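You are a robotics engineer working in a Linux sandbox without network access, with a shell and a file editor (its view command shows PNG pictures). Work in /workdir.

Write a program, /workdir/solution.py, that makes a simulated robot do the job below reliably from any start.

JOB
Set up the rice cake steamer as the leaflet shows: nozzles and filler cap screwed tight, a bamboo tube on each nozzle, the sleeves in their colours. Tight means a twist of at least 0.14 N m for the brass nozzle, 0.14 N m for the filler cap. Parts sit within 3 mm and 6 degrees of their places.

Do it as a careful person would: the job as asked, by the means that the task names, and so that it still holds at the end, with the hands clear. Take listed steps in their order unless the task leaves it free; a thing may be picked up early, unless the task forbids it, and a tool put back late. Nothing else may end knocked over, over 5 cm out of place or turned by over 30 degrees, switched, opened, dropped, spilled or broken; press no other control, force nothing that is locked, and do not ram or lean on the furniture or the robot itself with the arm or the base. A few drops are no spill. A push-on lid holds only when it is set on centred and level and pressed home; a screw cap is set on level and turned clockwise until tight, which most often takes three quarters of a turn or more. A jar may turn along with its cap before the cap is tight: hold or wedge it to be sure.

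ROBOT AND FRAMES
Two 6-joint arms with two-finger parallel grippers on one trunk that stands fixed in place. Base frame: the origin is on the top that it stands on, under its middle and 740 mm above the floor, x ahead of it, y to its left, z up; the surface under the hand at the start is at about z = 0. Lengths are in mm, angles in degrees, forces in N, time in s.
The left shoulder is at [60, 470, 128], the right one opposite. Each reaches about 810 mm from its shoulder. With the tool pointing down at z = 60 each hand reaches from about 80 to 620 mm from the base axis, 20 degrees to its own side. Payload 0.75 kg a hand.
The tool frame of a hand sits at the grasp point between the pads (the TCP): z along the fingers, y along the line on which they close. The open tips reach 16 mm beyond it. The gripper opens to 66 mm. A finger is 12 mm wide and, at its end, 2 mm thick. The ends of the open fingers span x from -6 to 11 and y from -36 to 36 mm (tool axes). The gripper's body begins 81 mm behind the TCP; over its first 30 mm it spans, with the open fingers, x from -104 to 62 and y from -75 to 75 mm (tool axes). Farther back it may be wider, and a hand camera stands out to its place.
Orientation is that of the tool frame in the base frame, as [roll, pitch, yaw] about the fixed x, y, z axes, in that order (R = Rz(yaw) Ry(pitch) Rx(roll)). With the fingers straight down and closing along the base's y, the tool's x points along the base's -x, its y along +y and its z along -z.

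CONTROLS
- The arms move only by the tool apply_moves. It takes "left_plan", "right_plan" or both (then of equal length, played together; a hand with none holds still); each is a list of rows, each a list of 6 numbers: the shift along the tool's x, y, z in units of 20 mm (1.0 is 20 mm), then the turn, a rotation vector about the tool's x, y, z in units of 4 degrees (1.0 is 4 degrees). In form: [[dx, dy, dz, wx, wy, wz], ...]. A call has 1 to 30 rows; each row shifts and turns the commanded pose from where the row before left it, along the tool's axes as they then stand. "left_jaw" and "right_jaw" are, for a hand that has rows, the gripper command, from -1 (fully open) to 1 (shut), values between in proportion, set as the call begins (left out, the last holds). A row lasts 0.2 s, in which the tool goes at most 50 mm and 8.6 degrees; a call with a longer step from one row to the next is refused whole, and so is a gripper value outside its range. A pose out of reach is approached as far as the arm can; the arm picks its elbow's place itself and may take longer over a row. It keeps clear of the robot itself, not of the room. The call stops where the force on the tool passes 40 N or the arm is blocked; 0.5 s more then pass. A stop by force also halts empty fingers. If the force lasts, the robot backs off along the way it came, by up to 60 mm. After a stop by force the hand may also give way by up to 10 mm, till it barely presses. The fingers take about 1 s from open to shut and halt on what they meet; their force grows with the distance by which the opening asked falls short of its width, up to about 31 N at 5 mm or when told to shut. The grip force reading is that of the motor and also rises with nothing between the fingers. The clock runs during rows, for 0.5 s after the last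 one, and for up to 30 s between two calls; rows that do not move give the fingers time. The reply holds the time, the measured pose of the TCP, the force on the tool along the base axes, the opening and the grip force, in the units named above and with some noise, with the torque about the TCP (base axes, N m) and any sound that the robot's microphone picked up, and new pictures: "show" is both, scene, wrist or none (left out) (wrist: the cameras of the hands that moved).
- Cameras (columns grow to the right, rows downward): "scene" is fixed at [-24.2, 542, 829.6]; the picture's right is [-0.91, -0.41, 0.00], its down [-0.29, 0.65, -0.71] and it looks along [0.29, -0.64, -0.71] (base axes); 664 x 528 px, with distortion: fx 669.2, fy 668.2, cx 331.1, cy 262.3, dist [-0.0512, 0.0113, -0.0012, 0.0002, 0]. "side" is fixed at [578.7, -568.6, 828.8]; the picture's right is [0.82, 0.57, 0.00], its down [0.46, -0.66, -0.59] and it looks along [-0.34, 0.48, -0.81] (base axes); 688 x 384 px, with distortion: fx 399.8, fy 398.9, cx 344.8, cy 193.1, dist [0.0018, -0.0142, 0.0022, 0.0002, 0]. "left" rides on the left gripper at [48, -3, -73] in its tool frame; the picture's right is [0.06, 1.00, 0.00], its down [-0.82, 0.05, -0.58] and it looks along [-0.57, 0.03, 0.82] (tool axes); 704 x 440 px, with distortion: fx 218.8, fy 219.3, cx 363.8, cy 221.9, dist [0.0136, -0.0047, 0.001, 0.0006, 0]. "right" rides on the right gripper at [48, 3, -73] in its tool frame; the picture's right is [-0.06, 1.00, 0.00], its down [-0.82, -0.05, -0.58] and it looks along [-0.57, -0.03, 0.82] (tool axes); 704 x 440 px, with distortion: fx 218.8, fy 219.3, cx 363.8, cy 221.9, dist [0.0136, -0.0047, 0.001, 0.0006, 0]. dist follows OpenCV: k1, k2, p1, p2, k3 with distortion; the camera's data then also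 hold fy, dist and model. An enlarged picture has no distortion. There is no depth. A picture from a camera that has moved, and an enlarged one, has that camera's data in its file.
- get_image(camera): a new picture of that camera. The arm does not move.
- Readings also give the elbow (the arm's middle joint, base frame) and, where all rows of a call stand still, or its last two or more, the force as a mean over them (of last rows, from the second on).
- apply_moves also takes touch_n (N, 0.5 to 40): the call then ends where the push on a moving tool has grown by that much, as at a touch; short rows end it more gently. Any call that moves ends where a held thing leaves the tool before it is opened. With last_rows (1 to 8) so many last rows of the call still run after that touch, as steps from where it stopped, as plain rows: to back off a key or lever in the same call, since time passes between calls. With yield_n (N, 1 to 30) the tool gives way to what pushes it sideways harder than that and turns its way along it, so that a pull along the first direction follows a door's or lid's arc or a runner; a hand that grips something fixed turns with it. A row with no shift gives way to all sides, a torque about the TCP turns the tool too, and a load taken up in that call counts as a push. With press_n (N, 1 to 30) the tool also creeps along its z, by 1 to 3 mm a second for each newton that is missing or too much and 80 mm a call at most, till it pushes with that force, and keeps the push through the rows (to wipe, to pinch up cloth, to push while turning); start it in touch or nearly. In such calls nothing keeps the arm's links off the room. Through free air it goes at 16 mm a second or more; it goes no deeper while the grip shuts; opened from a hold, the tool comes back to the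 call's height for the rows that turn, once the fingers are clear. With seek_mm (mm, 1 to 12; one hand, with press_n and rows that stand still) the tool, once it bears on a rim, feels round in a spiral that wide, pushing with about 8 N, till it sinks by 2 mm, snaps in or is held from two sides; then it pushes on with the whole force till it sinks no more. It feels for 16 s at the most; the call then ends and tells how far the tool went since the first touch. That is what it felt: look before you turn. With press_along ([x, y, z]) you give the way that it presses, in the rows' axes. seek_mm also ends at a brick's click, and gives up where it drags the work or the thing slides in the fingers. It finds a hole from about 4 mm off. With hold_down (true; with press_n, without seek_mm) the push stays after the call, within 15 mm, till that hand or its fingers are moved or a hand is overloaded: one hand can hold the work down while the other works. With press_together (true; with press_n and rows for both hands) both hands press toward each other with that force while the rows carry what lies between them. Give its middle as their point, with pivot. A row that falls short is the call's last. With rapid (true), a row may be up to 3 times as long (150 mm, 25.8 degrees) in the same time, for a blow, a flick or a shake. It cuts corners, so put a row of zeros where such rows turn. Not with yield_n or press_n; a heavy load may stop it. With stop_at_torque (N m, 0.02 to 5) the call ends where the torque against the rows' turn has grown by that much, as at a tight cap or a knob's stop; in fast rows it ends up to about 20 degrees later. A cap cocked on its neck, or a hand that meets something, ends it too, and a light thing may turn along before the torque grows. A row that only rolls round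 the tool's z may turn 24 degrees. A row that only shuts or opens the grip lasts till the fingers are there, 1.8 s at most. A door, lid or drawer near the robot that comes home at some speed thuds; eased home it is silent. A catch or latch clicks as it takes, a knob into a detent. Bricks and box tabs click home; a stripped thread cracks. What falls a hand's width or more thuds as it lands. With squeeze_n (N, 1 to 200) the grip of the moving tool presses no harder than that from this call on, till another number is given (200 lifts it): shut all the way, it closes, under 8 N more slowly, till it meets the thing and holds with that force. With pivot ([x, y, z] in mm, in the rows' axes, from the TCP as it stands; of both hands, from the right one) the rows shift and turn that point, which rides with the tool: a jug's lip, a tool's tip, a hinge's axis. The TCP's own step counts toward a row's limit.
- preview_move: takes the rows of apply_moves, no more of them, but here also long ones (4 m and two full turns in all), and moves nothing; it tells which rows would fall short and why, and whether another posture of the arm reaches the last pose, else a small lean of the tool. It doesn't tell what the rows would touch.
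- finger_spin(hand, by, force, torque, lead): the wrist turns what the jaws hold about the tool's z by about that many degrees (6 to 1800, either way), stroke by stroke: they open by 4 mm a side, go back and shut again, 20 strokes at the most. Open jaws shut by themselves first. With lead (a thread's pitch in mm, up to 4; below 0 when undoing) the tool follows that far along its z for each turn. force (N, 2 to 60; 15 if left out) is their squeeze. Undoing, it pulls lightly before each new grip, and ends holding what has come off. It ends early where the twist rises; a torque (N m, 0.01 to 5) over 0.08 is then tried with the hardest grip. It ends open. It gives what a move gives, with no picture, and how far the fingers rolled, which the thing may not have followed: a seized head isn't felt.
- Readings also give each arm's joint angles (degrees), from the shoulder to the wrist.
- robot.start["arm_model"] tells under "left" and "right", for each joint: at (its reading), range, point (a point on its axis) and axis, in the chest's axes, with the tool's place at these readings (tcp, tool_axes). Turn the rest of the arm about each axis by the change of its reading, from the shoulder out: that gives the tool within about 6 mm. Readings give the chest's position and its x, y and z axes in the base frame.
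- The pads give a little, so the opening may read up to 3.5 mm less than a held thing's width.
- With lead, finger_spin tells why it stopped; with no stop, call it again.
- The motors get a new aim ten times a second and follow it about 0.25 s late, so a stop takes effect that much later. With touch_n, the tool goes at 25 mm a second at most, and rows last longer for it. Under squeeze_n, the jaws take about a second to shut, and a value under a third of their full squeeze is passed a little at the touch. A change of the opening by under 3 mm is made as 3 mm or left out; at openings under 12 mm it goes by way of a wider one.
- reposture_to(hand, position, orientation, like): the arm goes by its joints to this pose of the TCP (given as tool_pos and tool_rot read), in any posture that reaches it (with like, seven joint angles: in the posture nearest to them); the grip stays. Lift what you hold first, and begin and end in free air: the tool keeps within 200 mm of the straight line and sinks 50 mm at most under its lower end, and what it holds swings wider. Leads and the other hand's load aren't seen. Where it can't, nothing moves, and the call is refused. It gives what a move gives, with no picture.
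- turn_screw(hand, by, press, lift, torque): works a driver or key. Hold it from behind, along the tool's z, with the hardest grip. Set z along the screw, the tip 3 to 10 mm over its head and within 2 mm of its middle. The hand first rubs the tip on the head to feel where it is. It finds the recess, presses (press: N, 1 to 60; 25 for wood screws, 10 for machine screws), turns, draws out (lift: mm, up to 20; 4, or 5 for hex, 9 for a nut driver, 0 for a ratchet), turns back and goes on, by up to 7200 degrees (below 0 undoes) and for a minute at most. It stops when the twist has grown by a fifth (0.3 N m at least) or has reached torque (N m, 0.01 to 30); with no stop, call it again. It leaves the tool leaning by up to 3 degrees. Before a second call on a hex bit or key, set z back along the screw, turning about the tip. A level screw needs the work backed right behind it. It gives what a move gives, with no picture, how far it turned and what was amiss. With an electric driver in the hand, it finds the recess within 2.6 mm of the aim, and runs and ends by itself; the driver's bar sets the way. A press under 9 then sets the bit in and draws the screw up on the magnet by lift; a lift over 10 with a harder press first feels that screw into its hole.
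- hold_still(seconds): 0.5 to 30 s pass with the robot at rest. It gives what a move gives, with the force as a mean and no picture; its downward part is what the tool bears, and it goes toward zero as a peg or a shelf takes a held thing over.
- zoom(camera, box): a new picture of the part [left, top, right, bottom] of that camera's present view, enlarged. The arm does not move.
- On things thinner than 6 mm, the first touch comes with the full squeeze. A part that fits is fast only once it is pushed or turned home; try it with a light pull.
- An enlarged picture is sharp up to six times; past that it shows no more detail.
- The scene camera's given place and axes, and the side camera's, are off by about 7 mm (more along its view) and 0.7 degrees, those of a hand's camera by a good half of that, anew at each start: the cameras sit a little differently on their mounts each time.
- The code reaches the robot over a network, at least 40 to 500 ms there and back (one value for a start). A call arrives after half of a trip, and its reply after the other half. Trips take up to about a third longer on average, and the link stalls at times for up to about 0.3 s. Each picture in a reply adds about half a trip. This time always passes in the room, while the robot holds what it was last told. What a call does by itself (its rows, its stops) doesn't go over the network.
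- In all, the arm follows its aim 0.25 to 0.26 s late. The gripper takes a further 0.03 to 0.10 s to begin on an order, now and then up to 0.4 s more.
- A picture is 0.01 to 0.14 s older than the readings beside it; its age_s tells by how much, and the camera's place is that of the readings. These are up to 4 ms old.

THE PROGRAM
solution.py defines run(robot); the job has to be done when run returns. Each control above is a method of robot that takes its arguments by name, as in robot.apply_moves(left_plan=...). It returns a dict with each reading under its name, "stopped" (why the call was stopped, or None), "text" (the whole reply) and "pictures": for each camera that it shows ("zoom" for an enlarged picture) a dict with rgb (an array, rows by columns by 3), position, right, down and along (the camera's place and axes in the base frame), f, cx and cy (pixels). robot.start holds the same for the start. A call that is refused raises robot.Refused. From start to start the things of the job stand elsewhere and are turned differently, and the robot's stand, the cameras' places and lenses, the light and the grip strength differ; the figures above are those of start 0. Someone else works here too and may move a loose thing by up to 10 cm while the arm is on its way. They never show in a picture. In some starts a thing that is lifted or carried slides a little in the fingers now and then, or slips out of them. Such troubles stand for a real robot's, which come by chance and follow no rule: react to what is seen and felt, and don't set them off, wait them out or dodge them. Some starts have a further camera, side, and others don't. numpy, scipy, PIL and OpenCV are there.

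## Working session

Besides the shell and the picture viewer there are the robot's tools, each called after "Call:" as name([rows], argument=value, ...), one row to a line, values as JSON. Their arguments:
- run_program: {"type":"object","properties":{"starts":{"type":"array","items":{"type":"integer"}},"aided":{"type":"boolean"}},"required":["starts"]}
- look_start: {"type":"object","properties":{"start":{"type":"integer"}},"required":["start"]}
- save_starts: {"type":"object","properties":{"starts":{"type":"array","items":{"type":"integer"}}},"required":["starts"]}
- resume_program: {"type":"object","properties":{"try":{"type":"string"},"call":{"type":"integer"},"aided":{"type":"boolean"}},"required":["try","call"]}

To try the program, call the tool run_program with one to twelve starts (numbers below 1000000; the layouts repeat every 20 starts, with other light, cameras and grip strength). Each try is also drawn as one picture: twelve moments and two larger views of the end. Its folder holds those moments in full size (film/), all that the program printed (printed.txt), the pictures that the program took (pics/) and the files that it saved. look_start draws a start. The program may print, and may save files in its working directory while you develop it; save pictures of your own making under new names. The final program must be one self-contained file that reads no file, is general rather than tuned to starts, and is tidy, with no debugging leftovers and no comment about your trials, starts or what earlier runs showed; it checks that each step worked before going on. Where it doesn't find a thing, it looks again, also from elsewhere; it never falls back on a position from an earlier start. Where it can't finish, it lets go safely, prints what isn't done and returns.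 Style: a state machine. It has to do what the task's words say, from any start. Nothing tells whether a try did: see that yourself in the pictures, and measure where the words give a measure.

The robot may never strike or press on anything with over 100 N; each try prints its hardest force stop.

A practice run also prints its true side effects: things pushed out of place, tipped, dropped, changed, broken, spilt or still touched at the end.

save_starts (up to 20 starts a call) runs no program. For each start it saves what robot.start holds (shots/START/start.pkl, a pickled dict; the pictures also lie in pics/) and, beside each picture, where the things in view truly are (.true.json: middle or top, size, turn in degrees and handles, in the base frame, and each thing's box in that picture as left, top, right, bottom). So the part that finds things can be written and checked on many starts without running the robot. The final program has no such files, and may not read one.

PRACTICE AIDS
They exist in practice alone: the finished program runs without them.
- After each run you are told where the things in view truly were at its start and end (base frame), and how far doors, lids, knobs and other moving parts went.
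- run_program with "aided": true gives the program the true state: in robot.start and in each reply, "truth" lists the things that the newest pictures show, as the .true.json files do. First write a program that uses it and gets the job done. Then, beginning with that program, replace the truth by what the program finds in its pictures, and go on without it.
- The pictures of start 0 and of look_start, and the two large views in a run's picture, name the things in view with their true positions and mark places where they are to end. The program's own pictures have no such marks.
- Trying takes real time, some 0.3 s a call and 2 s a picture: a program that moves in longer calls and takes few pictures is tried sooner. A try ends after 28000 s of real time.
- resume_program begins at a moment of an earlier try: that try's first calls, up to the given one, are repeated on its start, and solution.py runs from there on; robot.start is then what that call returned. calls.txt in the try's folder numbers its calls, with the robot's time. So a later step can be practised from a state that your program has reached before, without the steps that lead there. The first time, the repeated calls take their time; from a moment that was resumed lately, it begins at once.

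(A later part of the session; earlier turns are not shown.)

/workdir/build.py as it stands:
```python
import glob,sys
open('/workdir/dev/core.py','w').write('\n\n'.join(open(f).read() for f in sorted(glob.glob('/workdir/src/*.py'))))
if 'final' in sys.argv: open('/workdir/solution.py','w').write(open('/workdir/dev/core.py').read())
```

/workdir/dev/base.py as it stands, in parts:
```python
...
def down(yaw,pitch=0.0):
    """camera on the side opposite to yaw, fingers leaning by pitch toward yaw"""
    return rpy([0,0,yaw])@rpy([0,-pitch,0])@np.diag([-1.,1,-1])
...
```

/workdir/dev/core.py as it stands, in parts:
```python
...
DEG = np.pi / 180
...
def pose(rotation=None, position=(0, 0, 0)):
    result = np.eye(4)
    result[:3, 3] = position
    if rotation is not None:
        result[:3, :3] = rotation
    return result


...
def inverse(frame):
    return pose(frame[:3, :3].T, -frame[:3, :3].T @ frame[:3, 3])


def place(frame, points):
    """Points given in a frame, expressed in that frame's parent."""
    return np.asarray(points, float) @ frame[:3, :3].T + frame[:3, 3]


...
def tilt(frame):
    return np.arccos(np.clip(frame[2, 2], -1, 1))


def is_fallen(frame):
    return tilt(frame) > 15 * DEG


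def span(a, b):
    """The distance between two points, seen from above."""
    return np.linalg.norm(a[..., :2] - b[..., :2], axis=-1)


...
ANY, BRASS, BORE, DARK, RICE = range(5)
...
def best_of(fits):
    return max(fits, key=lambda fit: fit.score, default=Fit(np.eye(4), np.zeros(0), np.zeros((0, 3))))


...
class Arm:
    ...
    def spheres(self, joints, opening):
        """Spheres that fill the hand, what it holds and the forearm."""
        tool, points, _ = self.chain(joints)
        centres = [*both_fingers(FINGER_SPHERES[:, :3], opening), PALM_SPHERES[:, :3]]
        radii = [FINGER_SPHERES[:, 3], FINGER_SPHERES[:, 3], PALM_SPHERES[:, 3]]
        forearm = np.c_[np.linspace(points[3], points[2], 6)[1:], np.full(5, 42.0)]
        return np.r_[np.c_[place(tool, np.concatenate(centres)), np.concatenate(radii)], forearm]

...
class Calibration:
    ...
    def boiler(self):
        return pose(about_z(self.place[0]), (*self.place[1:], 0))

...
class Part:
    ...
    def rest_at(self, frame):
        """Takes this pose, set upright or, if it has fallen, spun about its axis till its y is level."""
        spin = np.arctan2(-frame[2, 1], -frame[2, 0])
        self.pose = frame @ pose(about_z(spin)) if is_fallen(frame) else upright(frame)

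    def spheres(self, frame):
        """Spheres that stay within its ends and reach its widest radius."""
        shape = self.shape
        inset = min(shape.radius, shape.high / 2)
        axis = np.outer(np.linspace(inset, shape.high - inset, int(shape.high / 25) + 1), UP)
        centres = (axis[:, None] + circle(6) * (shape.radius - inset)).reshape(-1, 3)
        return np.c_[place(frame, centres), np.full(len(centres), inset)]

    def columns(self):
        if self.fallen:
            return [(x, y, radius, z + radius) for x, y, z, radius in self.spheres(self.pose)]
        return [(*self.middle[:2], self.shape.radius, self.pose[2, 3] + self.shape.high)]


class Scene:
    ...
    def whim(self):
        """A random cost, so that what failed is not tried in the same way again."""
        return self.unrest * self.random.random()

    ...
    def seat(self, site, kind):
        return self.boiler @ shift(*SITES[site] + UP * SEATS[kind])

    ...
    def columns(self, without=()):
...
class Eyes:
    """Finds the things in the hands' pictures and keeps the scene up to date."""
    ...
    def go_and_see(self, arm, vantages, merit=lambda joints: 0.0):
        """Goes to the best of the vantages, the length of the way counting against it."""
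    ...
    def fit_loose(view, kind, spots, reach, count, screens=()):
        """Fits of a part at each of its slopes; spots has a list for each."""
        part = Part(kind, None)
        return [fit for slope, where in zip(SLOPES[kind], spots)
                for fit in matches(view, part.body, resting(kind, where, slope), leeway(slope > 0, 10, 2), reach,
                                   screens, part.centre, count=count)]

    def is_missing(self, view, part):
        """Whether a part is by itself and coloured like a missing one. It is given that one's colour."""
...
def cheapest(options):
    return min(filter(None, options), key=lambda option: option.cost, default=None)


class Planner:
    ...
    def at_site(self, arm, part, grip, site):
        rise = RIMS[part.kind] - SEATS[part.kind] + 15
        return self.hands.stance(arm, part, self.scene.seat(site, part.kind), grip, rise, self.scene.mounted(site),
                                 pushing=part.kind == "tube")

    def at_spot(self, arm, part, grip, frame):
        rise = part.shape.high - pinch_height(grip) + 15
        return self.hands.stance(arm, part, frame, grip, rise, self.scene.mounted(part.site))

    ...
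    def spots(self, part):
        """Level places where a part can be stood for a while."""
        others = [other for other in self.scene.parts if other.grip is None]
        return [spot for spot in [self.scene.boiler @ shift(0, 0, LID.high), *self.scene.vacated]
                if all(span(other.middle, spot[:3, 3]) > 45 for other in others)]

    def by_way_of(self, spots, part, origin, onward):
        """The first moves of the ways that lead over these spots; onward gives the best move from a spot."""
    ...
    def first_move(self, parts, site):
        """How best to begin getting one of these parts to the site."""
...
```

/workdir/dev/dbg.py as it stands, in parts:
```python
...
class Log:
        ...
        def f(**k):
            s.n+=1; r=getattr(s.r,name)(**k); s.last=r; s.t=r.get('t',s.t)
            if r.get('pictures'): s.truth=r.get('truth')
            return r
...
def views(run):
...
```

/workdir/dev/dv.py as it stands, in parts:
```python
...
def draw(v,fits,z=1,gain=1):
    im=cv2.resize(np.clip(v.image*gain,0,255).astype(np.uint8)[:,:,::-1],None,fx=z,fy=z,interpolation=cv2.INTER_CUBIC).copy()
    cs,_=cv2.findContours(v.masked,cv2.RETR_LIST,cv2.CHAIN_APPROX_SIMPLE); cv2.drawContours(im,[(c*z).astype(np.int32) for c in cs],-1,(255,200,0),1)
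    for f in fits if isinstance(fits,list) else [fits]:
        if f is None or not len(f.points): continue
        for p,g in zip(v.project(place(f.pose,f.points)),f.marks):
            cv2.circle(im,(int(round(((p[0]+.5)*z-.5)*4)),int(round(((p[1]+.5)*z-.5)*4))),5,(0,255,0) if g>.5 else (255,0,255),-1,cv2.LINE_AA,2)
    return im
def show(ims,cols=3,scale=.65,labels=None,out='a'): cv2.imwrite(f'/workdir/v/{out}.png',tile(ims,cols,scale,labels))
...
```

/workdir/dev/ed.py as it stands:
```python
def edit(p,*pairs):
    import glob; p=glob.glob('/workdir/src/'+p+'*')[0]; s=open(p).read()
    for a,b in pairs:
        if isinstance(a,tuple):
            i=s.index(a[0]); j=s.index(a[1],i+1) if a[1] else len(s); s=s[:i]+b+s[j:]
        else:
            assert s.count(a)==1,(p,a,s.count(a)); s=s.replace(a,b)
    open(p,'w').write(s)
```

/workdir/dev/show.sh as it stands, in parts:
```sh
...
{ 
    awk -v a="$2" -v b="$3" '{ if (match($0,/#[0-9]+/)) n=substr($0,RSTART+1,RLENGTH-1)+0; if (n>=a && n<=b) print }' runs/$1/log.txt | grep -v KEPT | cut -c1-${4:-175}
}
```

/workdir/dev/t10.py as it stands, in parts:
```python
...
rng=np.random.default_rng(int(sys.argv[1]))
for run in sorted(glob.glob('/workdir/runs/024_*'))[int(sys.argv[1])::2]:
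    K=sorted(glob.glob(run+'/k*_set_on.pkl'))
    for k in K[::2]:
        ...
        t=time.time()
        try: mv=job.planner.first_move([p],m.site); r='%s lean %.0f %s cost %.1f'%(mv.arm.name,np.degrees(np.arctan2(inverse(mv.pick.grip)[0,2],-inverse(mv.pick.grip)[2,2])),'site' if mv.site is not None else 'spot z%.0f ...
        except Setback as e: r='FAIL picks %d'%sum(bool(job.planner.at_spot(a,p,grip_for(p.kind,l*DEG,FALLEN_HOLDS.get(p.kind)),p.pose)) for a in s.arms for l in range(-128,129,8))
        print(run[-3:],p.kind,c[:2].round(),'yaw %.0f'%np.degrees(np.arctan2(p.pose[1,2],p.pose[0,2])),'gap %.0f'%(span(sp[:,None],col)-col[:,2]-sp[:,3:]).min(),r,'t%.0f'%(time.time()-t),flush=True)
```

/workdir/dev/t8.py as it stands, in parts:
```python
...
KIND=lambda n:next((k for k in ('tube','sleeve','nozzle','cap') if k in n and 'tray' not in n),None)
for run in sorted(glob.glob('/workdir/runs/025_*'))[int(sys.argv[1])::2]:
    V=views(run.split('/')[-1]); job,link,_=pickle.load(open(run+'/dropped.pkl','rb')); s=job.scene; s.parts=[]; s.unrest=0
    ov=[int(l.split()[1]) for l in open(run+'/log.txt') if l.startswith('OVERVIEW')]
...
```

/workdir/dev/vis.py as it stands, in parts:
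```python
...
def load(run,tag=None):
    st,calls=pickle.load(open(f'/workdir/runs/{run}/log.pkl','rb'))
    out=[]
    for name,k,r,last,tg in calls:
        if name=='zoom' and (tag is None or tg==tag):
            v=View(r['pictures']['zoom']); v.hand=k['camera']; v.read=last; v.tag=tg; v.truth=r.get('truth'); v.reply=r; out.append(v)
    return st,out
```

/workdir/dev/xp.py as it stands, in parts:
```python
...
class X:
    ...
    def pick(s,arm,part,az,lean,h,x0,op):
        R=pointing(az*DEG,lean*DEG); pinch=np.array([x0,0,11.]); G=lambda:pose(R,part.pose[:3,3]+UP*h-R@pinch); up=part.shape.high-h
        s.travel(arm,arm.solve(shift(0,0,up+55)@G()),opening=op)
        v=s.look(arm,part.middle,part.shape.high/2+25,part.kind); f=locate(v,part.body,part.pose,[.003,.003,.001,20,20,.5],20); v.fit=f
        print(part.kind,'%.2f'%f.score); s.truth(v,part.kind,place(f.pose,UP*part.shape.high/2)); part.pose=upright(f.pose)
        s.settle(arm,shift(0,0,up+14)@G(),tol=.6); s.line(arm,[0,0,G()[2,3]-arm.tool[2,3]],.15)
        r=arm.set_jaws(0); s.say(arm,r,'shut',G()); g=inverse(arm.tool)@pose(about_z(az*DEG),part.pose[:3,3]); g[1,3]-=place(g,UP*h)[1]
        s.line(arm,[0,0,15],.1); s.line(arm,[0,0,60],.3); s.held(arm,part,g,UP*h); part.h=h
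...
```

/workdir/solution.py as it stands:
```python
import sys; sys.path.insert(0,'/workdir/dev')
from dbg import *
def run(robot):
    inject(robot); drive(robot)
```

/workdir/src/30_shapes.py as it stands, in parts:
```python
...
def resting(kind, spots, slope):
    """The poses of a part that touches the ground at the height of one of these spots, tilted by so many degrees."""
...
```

```bash
cd /workdir/dev && cat > t9.py <<'E'
from dbg import *
import glob,re,copy
KIND=lambda n:next((k for k in ('tube','sleeve','nozzle','cap') if k in n and 'tray' not in n),None)
def one(job,v,k,c,tl,tag):
    s=job.scene; s.parts=[]; s.unrest=0
    spot=[np.r_[c[:2]+3,LID.high if span(c,s.boiler[:3,3])<LID.radius else 2]]; t=time.time()
    fs=job.eyes.fit_loose(v,k,[spot]*4,12,5)
    b=max(fs,key=lambda fit: fit.score - 0.04 * is_fallen(fit.pose)); p=Part(k,b.pose); ok=job.eyes.is_missing(v,p)
    o=[f for f in fs if f.pose[:3,2]@b.pose[:3,2]<.9]
    print(tag,k,'true tilt',tl,'| %.2f tilt %.0f d%s col %s'%(b.score,tilt(b.pose)/DEG,(p.middle-c).round(),ok),'next %.2f t%.0f'%(best_of(o).score,tilt(best_of(o).pose)/DEG),'%.1fs'%(time.time()-t),flush=True)
    v.maps={}; v.image=None; v.masked=np.packbits(v.masked,axis=1)
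for run in sorted(glob.glob('/workdir/runs/025_*'))[int(sys.argv[1])::2]:
    V=views(run.split('/')[-1]); job,link,_=pickle.load(open(run+'/dropped.pkl','rb'))
    for l in open(run+'/log.txt'):
        if not l.startswith('ZOOM'): continue
        n=int(l.split()[1]); c=np.array(eval(l[l.index('['):l.index(']')+1]))
        if c[2]>0: one(job,V[n],KIND(l),c,l.split()[-1],'%s %d'%(run[-3:],n))
if sys.argv[1]=='0':
    V=views('026_start514'); job,link,_=pickle.load(open('/workdir/runs/026_start514/k075_choose.pkl','rb'))
    for n in (78,97,103): one(job,V[n],'cap',np.array([368.,176,18]),15,'514 %d'%n)
E
python3 t9.py 0 > /tmp/a0.txt 2>&1 & python3 t9.py 1 > /tmp/a1.txt 2>&1; wait; cat /tmp/a0.txt /tmp/a1.txt | cut -c1-120
```

```text
400 218 nozzle true tilt 0 | 0.90 tilt 0 d[ 1. -1. -1.] col True next 0.48 t107 1.4s
400 226 tube true tilt 0 | 0.72 tilt 0 d[-2.  1.  2.] col True next 0.37 t80 1.5s
400 227 tube true tilt 92 | 0.68 tilt 89 d[-1.  0. -1.] col True next 0.57 t88 2.9s
400 230 tube true tilt 0 | 0.78 tilt 0 d[-2. -1.  1.] col True next 0.41 t104 2.1s
400 231 sleeve true tilt 0 | 0.91 tilt 0 d[-1.  1.  0.] col True next 0.43 t54 1.5s
406 199 tube true tilt 92 | 0.88 tilt 89 d[ 2. -1.  1.] col True next 0.69 t86 2.2s
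406 202 cap true tilt 0 | 0.87 tilt 0 d[ 2.  0. -1.] col True next 0.65 t45 1.1s
406 205 nozzle true tilt 0 | 0.90 tilt 0 d[ 3. -2. -1.] col True next 0.55 t105 1.8s
406 208 sleeve true tilt 90 | 0.51 tilt 90 d[2. 0. 2.] col False next 0.40 t89 1.1s
406 209 sleeve true tilt 90 | 0.41 tilt 55 d[-3.  4.  8.] col False next 0.41 t28 1.0s
406 210 nozzle true tilt 0 | 0.87 tilt 0 d[ 3. -0. -1.] col True next 0.46 t106 1.8s
406 214 tube true tilt 92 | 0.84 tilt 94 d[ 1. -0.  3.] col True next 0.79 t88 2.2s
406 217 sleeve true tilt 0 | 0.96 tilt 0 d[ 0. -1.  0.] col True next 0.69 t90 1.5s
406 218 tube true tilt 95 | 0.82 tilt 97 d[-1. -3.  7.] col True next 0.70 t79 2.4s
406 221 nozzle true tilt 0 | 0.89 tilt 0 d[ 3.  1. -1.] col True next 0.58 t73 1.6s
406 224 sleeve true tilt 90 | 0.78 tilt 88 d[ 2. -2.  1.] col False next 0.77 t92 1.4s
406 225 sleeve true tilt 90 | 0.83 tilt 91 d[ 1.  0. -1.] col True next 0.60 t90 1.3s
406 226 nozzle true tilt 0 | 0.90 tilt 0 d[ 2.  1. -2.] col True next 0.61 t72 1.4s
413 193 nozzle true tilt 0 | 0.91 tilt 0 d[ 7.  1. -2.] col True next 0.44 t108 1.5s
413 194 nozzle true tilt 107 | 0.71 tilt 106 d[ 6.  1. -4.] col True next 0.38 t69 1.8s
413 199 sleeve true tilt 90 | 0.36 tilt 51 d[-4.  4.  9.] col False next 0.30 t91 1.0s
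413 200 nozzle true tilt 0 | 0.86 tilt 0 d[ 8. -0. -1.] col True next 0.50 t107 1.7s
413 201 cap true tilt 90 | 0.81 tilt 89 d[7. 0. 1.] col True next 0.56 t91 1.0s
413 207 sleeve true tilt 0 | 0.89 tilt 0 d[6. 1. 0.] col True next 0.47 t87 1.4s
413 208 tube true tilt 85 | 0.87 tilt 85 d[6. 0. 1.] col True next 0.72 t94 2.2s
413 209 tube true tilt 92 | 0.84 tilt 91 d[ 6. -1.  4.] col True next 0.78 t89 2.0s
413 214 sleeve true tilt 90 | 0.84 tilt 91 d[6. 0. 2.] col True next 0.83 t91 1.1s
413 215 nozzle true tilt 0 | 0.87 tilt 0 d[ 8.  2. -1.] col True next 0.60 t104 1.5s
413 216 cap true tilt 90 | 0.72 tilt 92 d[ 1. 15.  5.] col False next 0.56 t89 0.9s
514 78 cap true tilt 15 | 0.78 tilt 16 d[-1.  3. -1.] col True next 0.59 t45 1.2s
514 97 cap true tilt 15 | 0.79 tilt 16 d[-1.  3. -0.] col True next 0.59 t45 1.2s
514 103 cap true tilt 15 | 0.77 tilt 16 d[-0.  2. -3.] col True next 0.66 t90 0.8s
402 203 nozzle true tilt 107 | 0.81 tilt 107 d[ 0. -1. -5.] col True next 0.54 t105 1.5s
402 204 cap true tilt 0 | 0.80 tilt 0 d[0. 0. 0.] col True next 0.57 t90 1.2s
402 209 tube true tilt 0 | 0.94 tilt 0 d[-1.  1.  1.] col True next 0.52 t104 2.1s
402 210 sleeve true tilt 90 | 0.71 tilt 92 d[-1. -1. -0.] col True next 0.67 t88 1.1s
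402 213 tube true tilt 0 | 0.92 tilt 0 d[-0.  1.  1.] col True next 0.50 t106 2.4s
402 214 tube true tilt 33 | 0.48 tilt 81 d[  8.  -7. -29.] col True next 0.40 t103 2.3s
402 215 nozzle true tilt 0 | 0.83 tilt 0 d[ 1. -3. -3.] col True next 0.60 t107 1.7s
402 219 tube true tilt 92 | 0.81 tilt 92 d[-3. -3.  6.] col True next 0.76 t93 2.6s
402 224 tube true tilt 0 | 0.91 tilt 0 d[-2. -1.  1.] col True next 0.41 t80 2.2s
402 225 sleeve true tilt 90 | 0.85 tilt 90 d[-4.  0.  2.] col True next 0.85 t90 1.2s
402 228 tube true tilt 0 | 0.92 tilt 0 d[-2. -1.  1.] col True next 0.45 t77 1.9s
402 229 tube true tilt 33 | 0.46 tilt 104 d[ 12.  -3. -26.] col True next 0.45 t82 1.8s
402 230 nozzle true tilt 0 | 0.72 tilt 0 d[ 2.  1. -3.] col True next 0.46 t72 1.5s
409 217 nozzle true tilt 107 | 0.75 tilt 107 d[10. -4. -1.] col True next 0.52 t71 1.5s
409 218 cap true tilt 180 | 0.68 tilt 0 d[11. -5. -2.] col True next 0.70 t86 1.2s
409 221 tube true tilt 92 | 0.56 tilt 82 d[11.  5.  9.] col True next 0.56 t92 2.4s
409 222 nozzle true tilt 107 | 0.78 tilt 106 d[ 9. -5. -2.] col True next 0.58 t23 1.6s
409 223 cap true tilt 180 | 0.73 tilt 0 d[10. -2.  1.] col True next 0.64 t48 1.5s
409 227 sleeve true tilt 90 | 0.90 tilt 90 d[ 6. -4. -2.] col True next 0.88 t90 1.1s
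409 228 tube true tilt 92 | 0.88 tilt 92 d[ 4. -5.  2.] col True next 0.72 t85 2.5s
409 231 sleeve true tilt 90 | 0.85 tilt 90 d[ 4. -5.  1.] col True next 0.83 t90 1.4s
409 234 tube true tilt 92 | 0.85 tilt 93 d[ 6. -3.  1.] col True next 0.68 t92 1.9s
409 235 nozzle true tilt 107 | 0.83 tilt 107 d[10. -3. -4.] col True next 0.46 t72 1.7s
409 236 cap true tilt 180 | 0.75 tilt 0 d[ 7. -5.  2.] col True next 0.66 t97 1.1s
409 239 tube true tilt 92 | 0.82 tilt 92 d[ 6. -3.  1.] col True next 0.71 t93 1.8s
409 240 nozzle true tilt 107 | 0.86 tilt 107 d[10. -2. -4.] col True next 0.48 t107 1.9s
409 241 cap true tilt 180 | 0.70 tilt 0 d[ 8. -5.  1.] col True next 0.72 t88 1.2s
415 206 nozzle true tilt 107 | 0.79 tilt 107 d[10. -2. -3.] col True next 0.57 t72 1.6s
415 207 cap true tilt 180 | 0.69 tilt 44 d[12. -4.  8.] col True next 0.61 t0 1.2s
415 210 nozzle true tilt 0 | 0.85 tilt 0 d[ 7. -2. -1.] col True next 0.53 t108 1.3s
415 213 sleeve true tilt 0 | 0.89 tilt 0 d[ 8. -1. -0.] col True next 0.66 t94 1.3s
415 214 nozzle true tilt 0 | 0.87 tilt 0 d[ 7. -2. -1.] col True next 0.50 t29 2.0s
415 220 sleeve true tilt 90 | 0.83 tilt 90 d[ 9. -0.  3.] col True next 0.83 t90 1.4s
415 221 tube true tilt 92 | 0.78 tilt 88 d[ 9. -1.  0.] col True next 0.77 t91 1.9s
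415 222 sleeve true tilt 0 | 0.74 tilt 0 d[10.  0. -0.] col True next 0.49 t53 1.2s
415 223 tube true tilt 85 | 0.75 tilt 82 d[11. -0. -2.] col True next 0.70 t98 2.4s
415 226 nozzle true tilt 0 | 0.85 tilt 0 d[ 9.  0. -0.] col True next 0.56 t109 1.5s
415 229 sleeve true tilt 0 | 0.96 tilt 0 d[8. 0. 1.] col True next 0.62 t94 1.5s
415 230 nozzle true tilt 0 | 0.85 tilt 0 d[ 8.  0. -0.] col True next 0.60 t105 1.5s
```

```bash
cd /workdir/dev && python3 - <<'E'
from dbg import *
ims=[];L=[]
for run,ns in (('025_start409',(218,223,241)),('025_start415',(207,)),('025_start406',(202,)),('025_start402',(204,))):
    V=views(run)
    for n in ns: ims.append(draw(V[n],[],1,1.6)); L.append('%s %d'%(run[-3:],n))
show(ims,3,.55,L)
E
```

```text
(no output)
```

View /workdir/v/a.png

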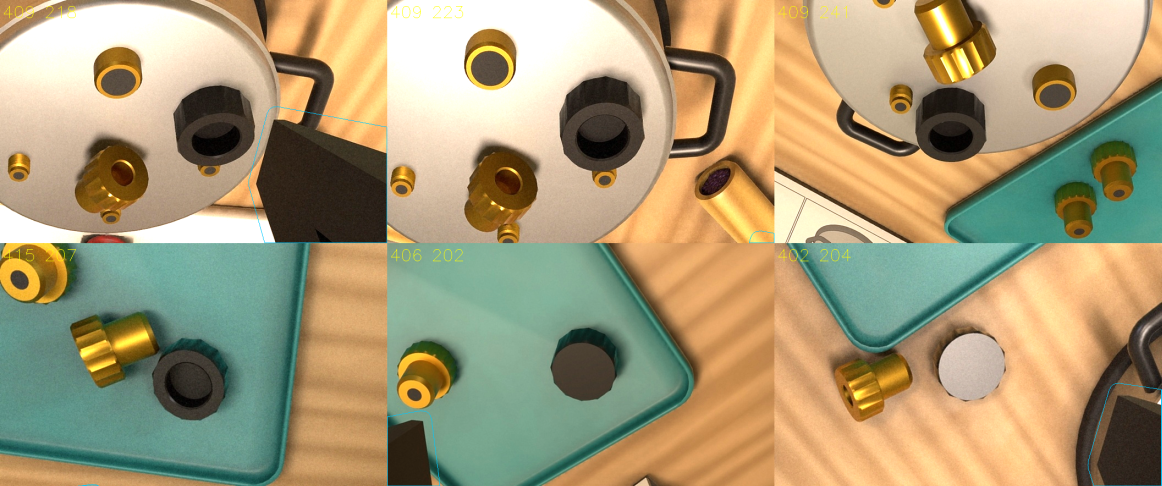

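```bash
cd /workdir/dev && cat > e28.py <<'E'
from ed import edit
edit('30',('"cap": (0, 90, 20, 45)','"cap": (0, 90, 20, 180)'),
('(18.6, 2), (18, 0), (0, 0)]),','(18.6, 2), (18, 0, ANY), (11.3, 0, ANY), (0, 0)]),'),
("standing, lying, and propped on something.","standing, lying, and propped up or upside down."),
("if slope else [0]","if slope % 180 else [0]"))
edit('80',("np.arange(-128, 129, 8)","np.arange(-176, 180, 8)"))
E
python3 e28.py; cd ..; python3 build.py; cd dev; sed -i 's/if c\[2\]>0:/if c[2]>0 and KIND(l)=="cap":/' t9.py; python3 t9.py 0 | cut -c1-120; python3 t9.py 1 | cut -c1-120
cat > t13.py <<'E'
from dbg import *
import glob
rng=np.random.default_rng(1)
for run in sorted(glob.glob('/workdir/runs/024_*'))[:8]:
        k=sorted(glob.glob(run+'/k*_set_on.pkl'))[0]
        job,link,_=pickle.load(open(k,'rb')); s=job.scene; s.unrest=0; m=job.move; p=m.part; m.arm.held=None; p.grip=None
        a=p.pose[:3,3]; b=s.seat(m.site,p.kind)[:3,3]
        while 1:
            c=a+(b-a)*rng.random()+rng.normal(size=3)*60; c[2]=2
            p.rest_at(resting(p.kind,[c],180)[0])
            col=s.columns([p]); sp=p.spheres(p.pose)
            if (span(sp[:,None],col)-col[:,2]-sp[:,3:]).min()>1 and place(inverse(s.drawing),c)[2]>20: break
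        t=time.time()
        try: mv=job.planner.first_move([p],m.site); r='%s lean %.0f %s cost %.1f'%(mv.arm.name,np.degrees(np.arctan2(inverse(mv.pick.grip)[0,2],-inverse(mv.pick.grip)[2,2])),'site' if mv.site is not None else 'spot z%.0f tilt %.0f'%(mv.place.frame[2,3],tilt(mv.place.frame)/DEG),mv.cost)
        except Setback as e: r='FAIL'
        print(run[-3:],p.kind,c[:2].round(),'gap %.0f'%(span(sp[:,None],col)-col[:,2]-sp[:,3:]).min(),r,'t%.0f'%(time.time()-t),flush=True)
E
python3 t13.py
```

```text
406 202 cap true tilt 0 | 0.87 tilt 0 d[ 2.  0. -1.] col True next 0.68 t180 0.9s
413 201 cap true tilt 90 | 0.56 tilt 91 d[6. 1. 1.] col True next 0.55 t89 1.0s
413 216 cap true tilt 90 | 0.58 tilt 89 d[ 1. 15.  5.] col False next 0.54 t89 0.9s
514 78 cap true tilt 15 | 0.78 tilt 16 d[-1.  3. -1.] col True next 0.59 t170 1.1s
514 97 cap true tilt 15 | 0.79 tilt 16 d[-1.  3. -0.] col True next 0.55 t174 0.7s
514 103 cap true tilt 15 | 0.77 tilt 16 d[-0.  2. -3.] col True next 0.60 t91 0.5s
402 204 cap true tilt 0 | 0.80 tilt 0 d[0. 0. 0.] col True next 0.65 t179 0.8s
409 218 cap true tilt 180 | 0.75 tilt 179 d[11. -5. -3.] col True next 0.68 t0 1.1s
409 223 cap true tilt 180 | 0.73 tilt 0 d[10. -2.  1.] col True next 0.76 t179 1.4s
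409 236 cap true tilt 180 | 0.75 tilt 0 d[ 7. -5.  2.] col True next 0.78 t180 1.1s
409 241 cap true tilt 180 | 0.75 tilt 179 d[11. -3. -3.] col True next 0.70 t0 1.1s
415 207 cap true tilt 180 | 0.80 tilt 180 d[ 8. -2.  2.] col True next 0.61 t0 1.1s
300 cap [ 192. -115.] gap 52 left lean 144 spot z21 tilt 90 cost 38.6 t1
301 cap [384. 305.] gap 82 left lean 144 spot z21 tilt 90 cost 37.6 t1
302 cap [375. 154.] gap 40 left lean 144 spot z21 tilt 90 cost 39.6 t2
303 cap [161. 135.] gap 40 left lean 144 spot z21 tilt 90 cost 28.9 t1
305 cap [190. -65.] gap 26 right lean 144 spot z21 tilt 90 cost 30.6 t1
306 cap [ 273. -170.] gap 4 FAIL t23Traceback (most recent call last):
  File "/workdir/dev/t13.py", line 5, in <module>
    k=sorted(glob.glob(run+'/k*_set_on.pkl'))[0]
      ~~~~~~~~~~~~~~~~~~~~~~~~~~~~~~~~~~~~~~~^^^
IndexError: list index out of range
```

```bash
cd /workdir/dev && python3 - <<'E'
from ed import edit
edit('30',('(18, 0, ANY), (11.3, 0, ANY)','(18, 0), (11.3, 0, ANY)'))
E
cd ..; python3 build.py; cd dev; for r in 10.3 11.3 12.3; do echo r $r; sed -i "s/(18, 0), ([0-9.]*, 0, ANY)/(18, 0), ($r, 0, ANY)/" core.py; (python3 t9.py 0 | grep -v ^514 | cut -c1-120) & python3 t9.py 1 | cut -c1-120; wait; done
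```

```text
r 10.3
406 202 cap true tilt 0 | 0.87 tilt 0 d[ 2.  0. -1.] col True next 0.60 t179 1.0s
413 201 cap true tilt 90 | 0.56 tilt 91 d[6. 1. 1.] col True next 0.53 t90 1.0s
413 216 cap true tilt 90 | 0.58 tilt 89 d[ 1. 15.  5.] col False next 0.56 t90 0.8s
402 204 cap true tilt 0 | 0.80 tilt 0 d[0. 0. 0.] col True next 0.53 t179 1.0s
409 218 cap true tilt 180 | 0.81 tilt 178 d[11. -4. -0.] col True next 0.68 t0 1.2s
409 223 cap true tilt 180 | 0.73 tilt 0 d[10. -2.  1.] col True next 0.72 t176 1.4s
409 236 cap true tilt 180 | 0.75 tilt 0 d[ 7. -5.  2.] col True next 0.68 t179 1.0s
409 241 cap true tilt 180 | 0.76 tilt 179 d[10. -3. -3.] col True next 0.70 t0 0.9s
415 207 cap true tilt 180 | 0.61 tilt 0 d[ 9. -2. -1.] col True next 0.63 t177 1.2s
r 11.3
406 202 cap true tilt 0 | 0.87 tilt 0 d[ 2.  0. -1.] col True next 0.58 t179 1.0s
413 201 cap true tilt 90 | 0.57 tilt 91 d[7. 1. 1.] col True next 0.56 t91 0.9s
413 216 cap true tilt 90 | 0.58 tilt 89 d[ 1. 15.  5.] col False next 0.55 t92 0.8s
402 204 cap true tilt 0 | 0.80 tilt 0 d[0. 0. 0.] col True next 0.49 t90 1.1s
409 218 cap true tilt 180 | 0.73 tilt 178 d[11. -4. -1.] col True next 0.68 t0 1.2s
409 223 cap true tilt 180 | 0.85 tilt 176 d[10. -4. -1.] col True next 0.73 t0 1.2s
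409 236 cap true tilt 180 | 0.75 tilt 0 d[ 7. -5.  2.] col True next 0.78 t177 0.8s
409 241 cap true tilt 180 | 0.81 tilt 177 d[11. -3. -3.] col True next 0.70 t0 0.8s
415 207 cap true tilt 180 | 0.81 tilt 178 d[ 8. -2.  2.] col True next 0.61 t0 0.8s
r 12.3
406 202 cap true tilt 0 | 0.87 tilt 0 d[ 2.  0. -1.] col True next 0.57 t179 0.7s
413 201 cap true tilt 90 | 0.69 tilt 90 d[11. -0. -6.] col True next 0.56 t91 0.7s
413 216 cap true tilt 90 | 0.58 tilt 89 d[ 1. 15.  5.] col False next 0.50 t89 0.7s
402 204 cap true tilt 0 | 0.80 tilt 0 d[0. 0. 0.] col True next 0.50 t179 0.9s
409 218 cap true tilt 180 | 0.85 tilt 180 d[11. -5. -2.] col True next 0.68 t0 0.8s
409 223 cap true tilt 180 | 0.89 tilt 179 d[11. -4. -2.] col True next 0.73 t0 1.2s
409 236 cap true tilt 180 | 0.86 tilt 180 d[10. -4. -2.] col True next 0.75 t0 0.7s
409 241 cap true tilt 180 | 0.87 tilt 180 d[11. -3. -3.] col True next 0.70 t0 0.7s
415 207 cap true tilt 180 | 0.80 tilt 179 d[ 9. -2. -0.] col True next 0.61 t0 0.7s
```

```bash
cd /workdir/dev && python3 - <<'E'
from ed import edit
edit('30',('(18, 0), (11.3, 0, ANY)','(18, 0), (12.4, 0, ANY)'))
E
cd ..; python3 build.py; cd dev; python3 - <<'E'
from dbg import *
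ims=[];L=[]
V=views('025_start413')
for l in open('/workdir/runs/025_start413/log.txt'):
    if l.startswith('ZOOM') and 'cap' in l:
        n=int(l.split()[1]); c=np.array(eval(l[l.index('['):l.index(']')+1])); v=V[n]
        fs=sorted(Eyes.fit_loose(v,'cap',[[np.r_[c[:2],2]]]*4,12,8),key=lambda f:-f.score)
        ims.append(draw(v,[],1,1.6)); L.append('%d'%n)
        for f in fs[:2]: ims.append(draw(v,[f],1,1.6)); L.append('%.2f %s'%(f.score,f.pose[:3,2].round(1)))
show(ims,3,.55,L)
E
```

```text
(no output)
```

View /workdir/v/a.png

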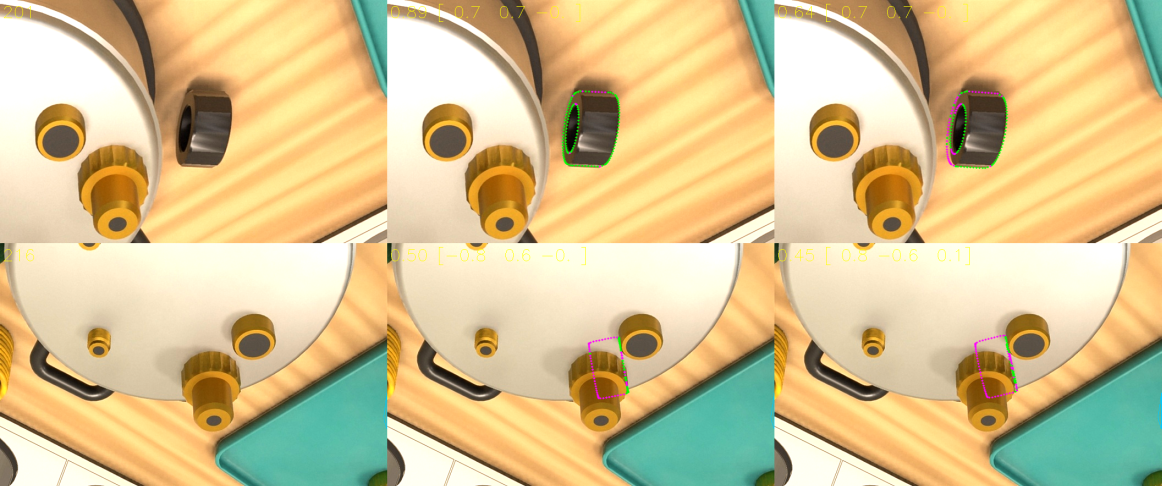

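```bash
cd /workdir/dev && python3 - <<'E'
from ed import edit
edit('60',("(4 if len(likeliest) else 1), 12, 5,","(4 if len(likeliest) else 1), 12, 8,"))
E
cd ..; grep -n '.\{121,\}' src/*.py
```

```text
src/50_scene.py:5:    (x, side * 470, radius, top) for side in (1, -1) for x, radius, top in ((60, 102, 22), (60, 65, 175), (-80, 62, 65))]
src/50_scene.py:120:        return [part for part in self.parts if part.site is not None and part.site == site and kind in (None, part.kind)]
src/50_scene.py:155:        """A function that tells the arm's least clearance at given joint angles; if alone, as if empty and by itself."""
src/60_eyes.py:164:            arm, joints, seen = stops.pop(np.argmax([chances @ seen / (3 + abs(joints - starts[arm]).max() + scene.whim())
src/60_eyes.py:221:        if fit.score < 0.55 or np.linalg.norm(place(fit.pose, part.centre) - part.middle) > 1.5 * reach + part.fallen * 4:
src/80_job.py:56:            end = pick and (self.at_site(arm, part, grip, site) if spot is None else self.at_spot(arm, part, grip, spot))
src/80_job.py:81:        return move if move and move.cost < 5 else cheapest([move, *self.by_way_of(self.spots(part), part, origin, straight)])
```

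```bash
cd /workdir/dev && python3 - <<'E'
from ed import edit
edit('50',(("FIXTURES = ","TABLE_SIDES"),'''FIXTURES = [(0, 0, 52, 50), (0, 0, 38, 105), (-25, 0, 35, 900),
            (60, 470, 102, 22), (60, 470, 65, 175), (-80, 470, 62, 65),
            (60, -470, 102, 22), (60, -470, 65, 175), (-80, -470, 62, 65)]
'''),
("        return [part for part in self.parts if part.site is not None and part.site == site and kind in (None, part.kind)]",
"        return [part for part in self.parts if site is not None and part.site == site and kind in (None, part.kind)]"),
("A function that tells the arm's least clearance at given joint angles; if alone, as if empty and by itself.","A function from joint angles to the arm's least clearance; if alone, as if empty and by itself."))
edit('60',(("            starts = {arm: arm.joints","            self.go_and_see(arm, [joints])"),'''            gains = [chances @ seen / (3 + abs(joints - arm.joints).max() + scene.whim())
                     for arm, joints, seen in stops]
            arm, joints, seen = stops.pop(np.argmax(gains))
'''),
("        if fit.score < 0.55 or np.linalg.norm(place(fit.pose, part.centre) - part.middle) > 1.5 * reach + part.fallen * 4:",
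"        moved = np.linalg.norm(place(fit.pose, part.centre) - part.middle)\n        if fit.score < 0.55 or moved > 1.5 * reach + 4 * part.fallen:"))
edit('80',("            end = pick and (self.at_site(arm, part, grip, site) if spot is None else self.at_spot(arm, part, grip, spot))",
"            end = pick and (self.at_site(arm, part, grip, site) if spot is None\n                            else self.at_spot(arm, part, grip, spot))"),
("        return move if move and move.cost < 5 else cheapest([move, *self.by_way_of(self.spots(part), part, origin, straight)])",
"        if move and move.cost < 5:\n            return move\n        return cheapest([move, *self.by_way_of(self.spots(part), part, origin, straight)])"))
E
cd ..; python3 build.py; grep -n '.\{121,\}' src/*.py; cp dev/driver.py solution.py; cat solution.py; cp -r src src027
```

```text
import sys; sys.path.insert(0,'/workdir/dev')
from dbg import *
def run(robot): drive(robot)
```

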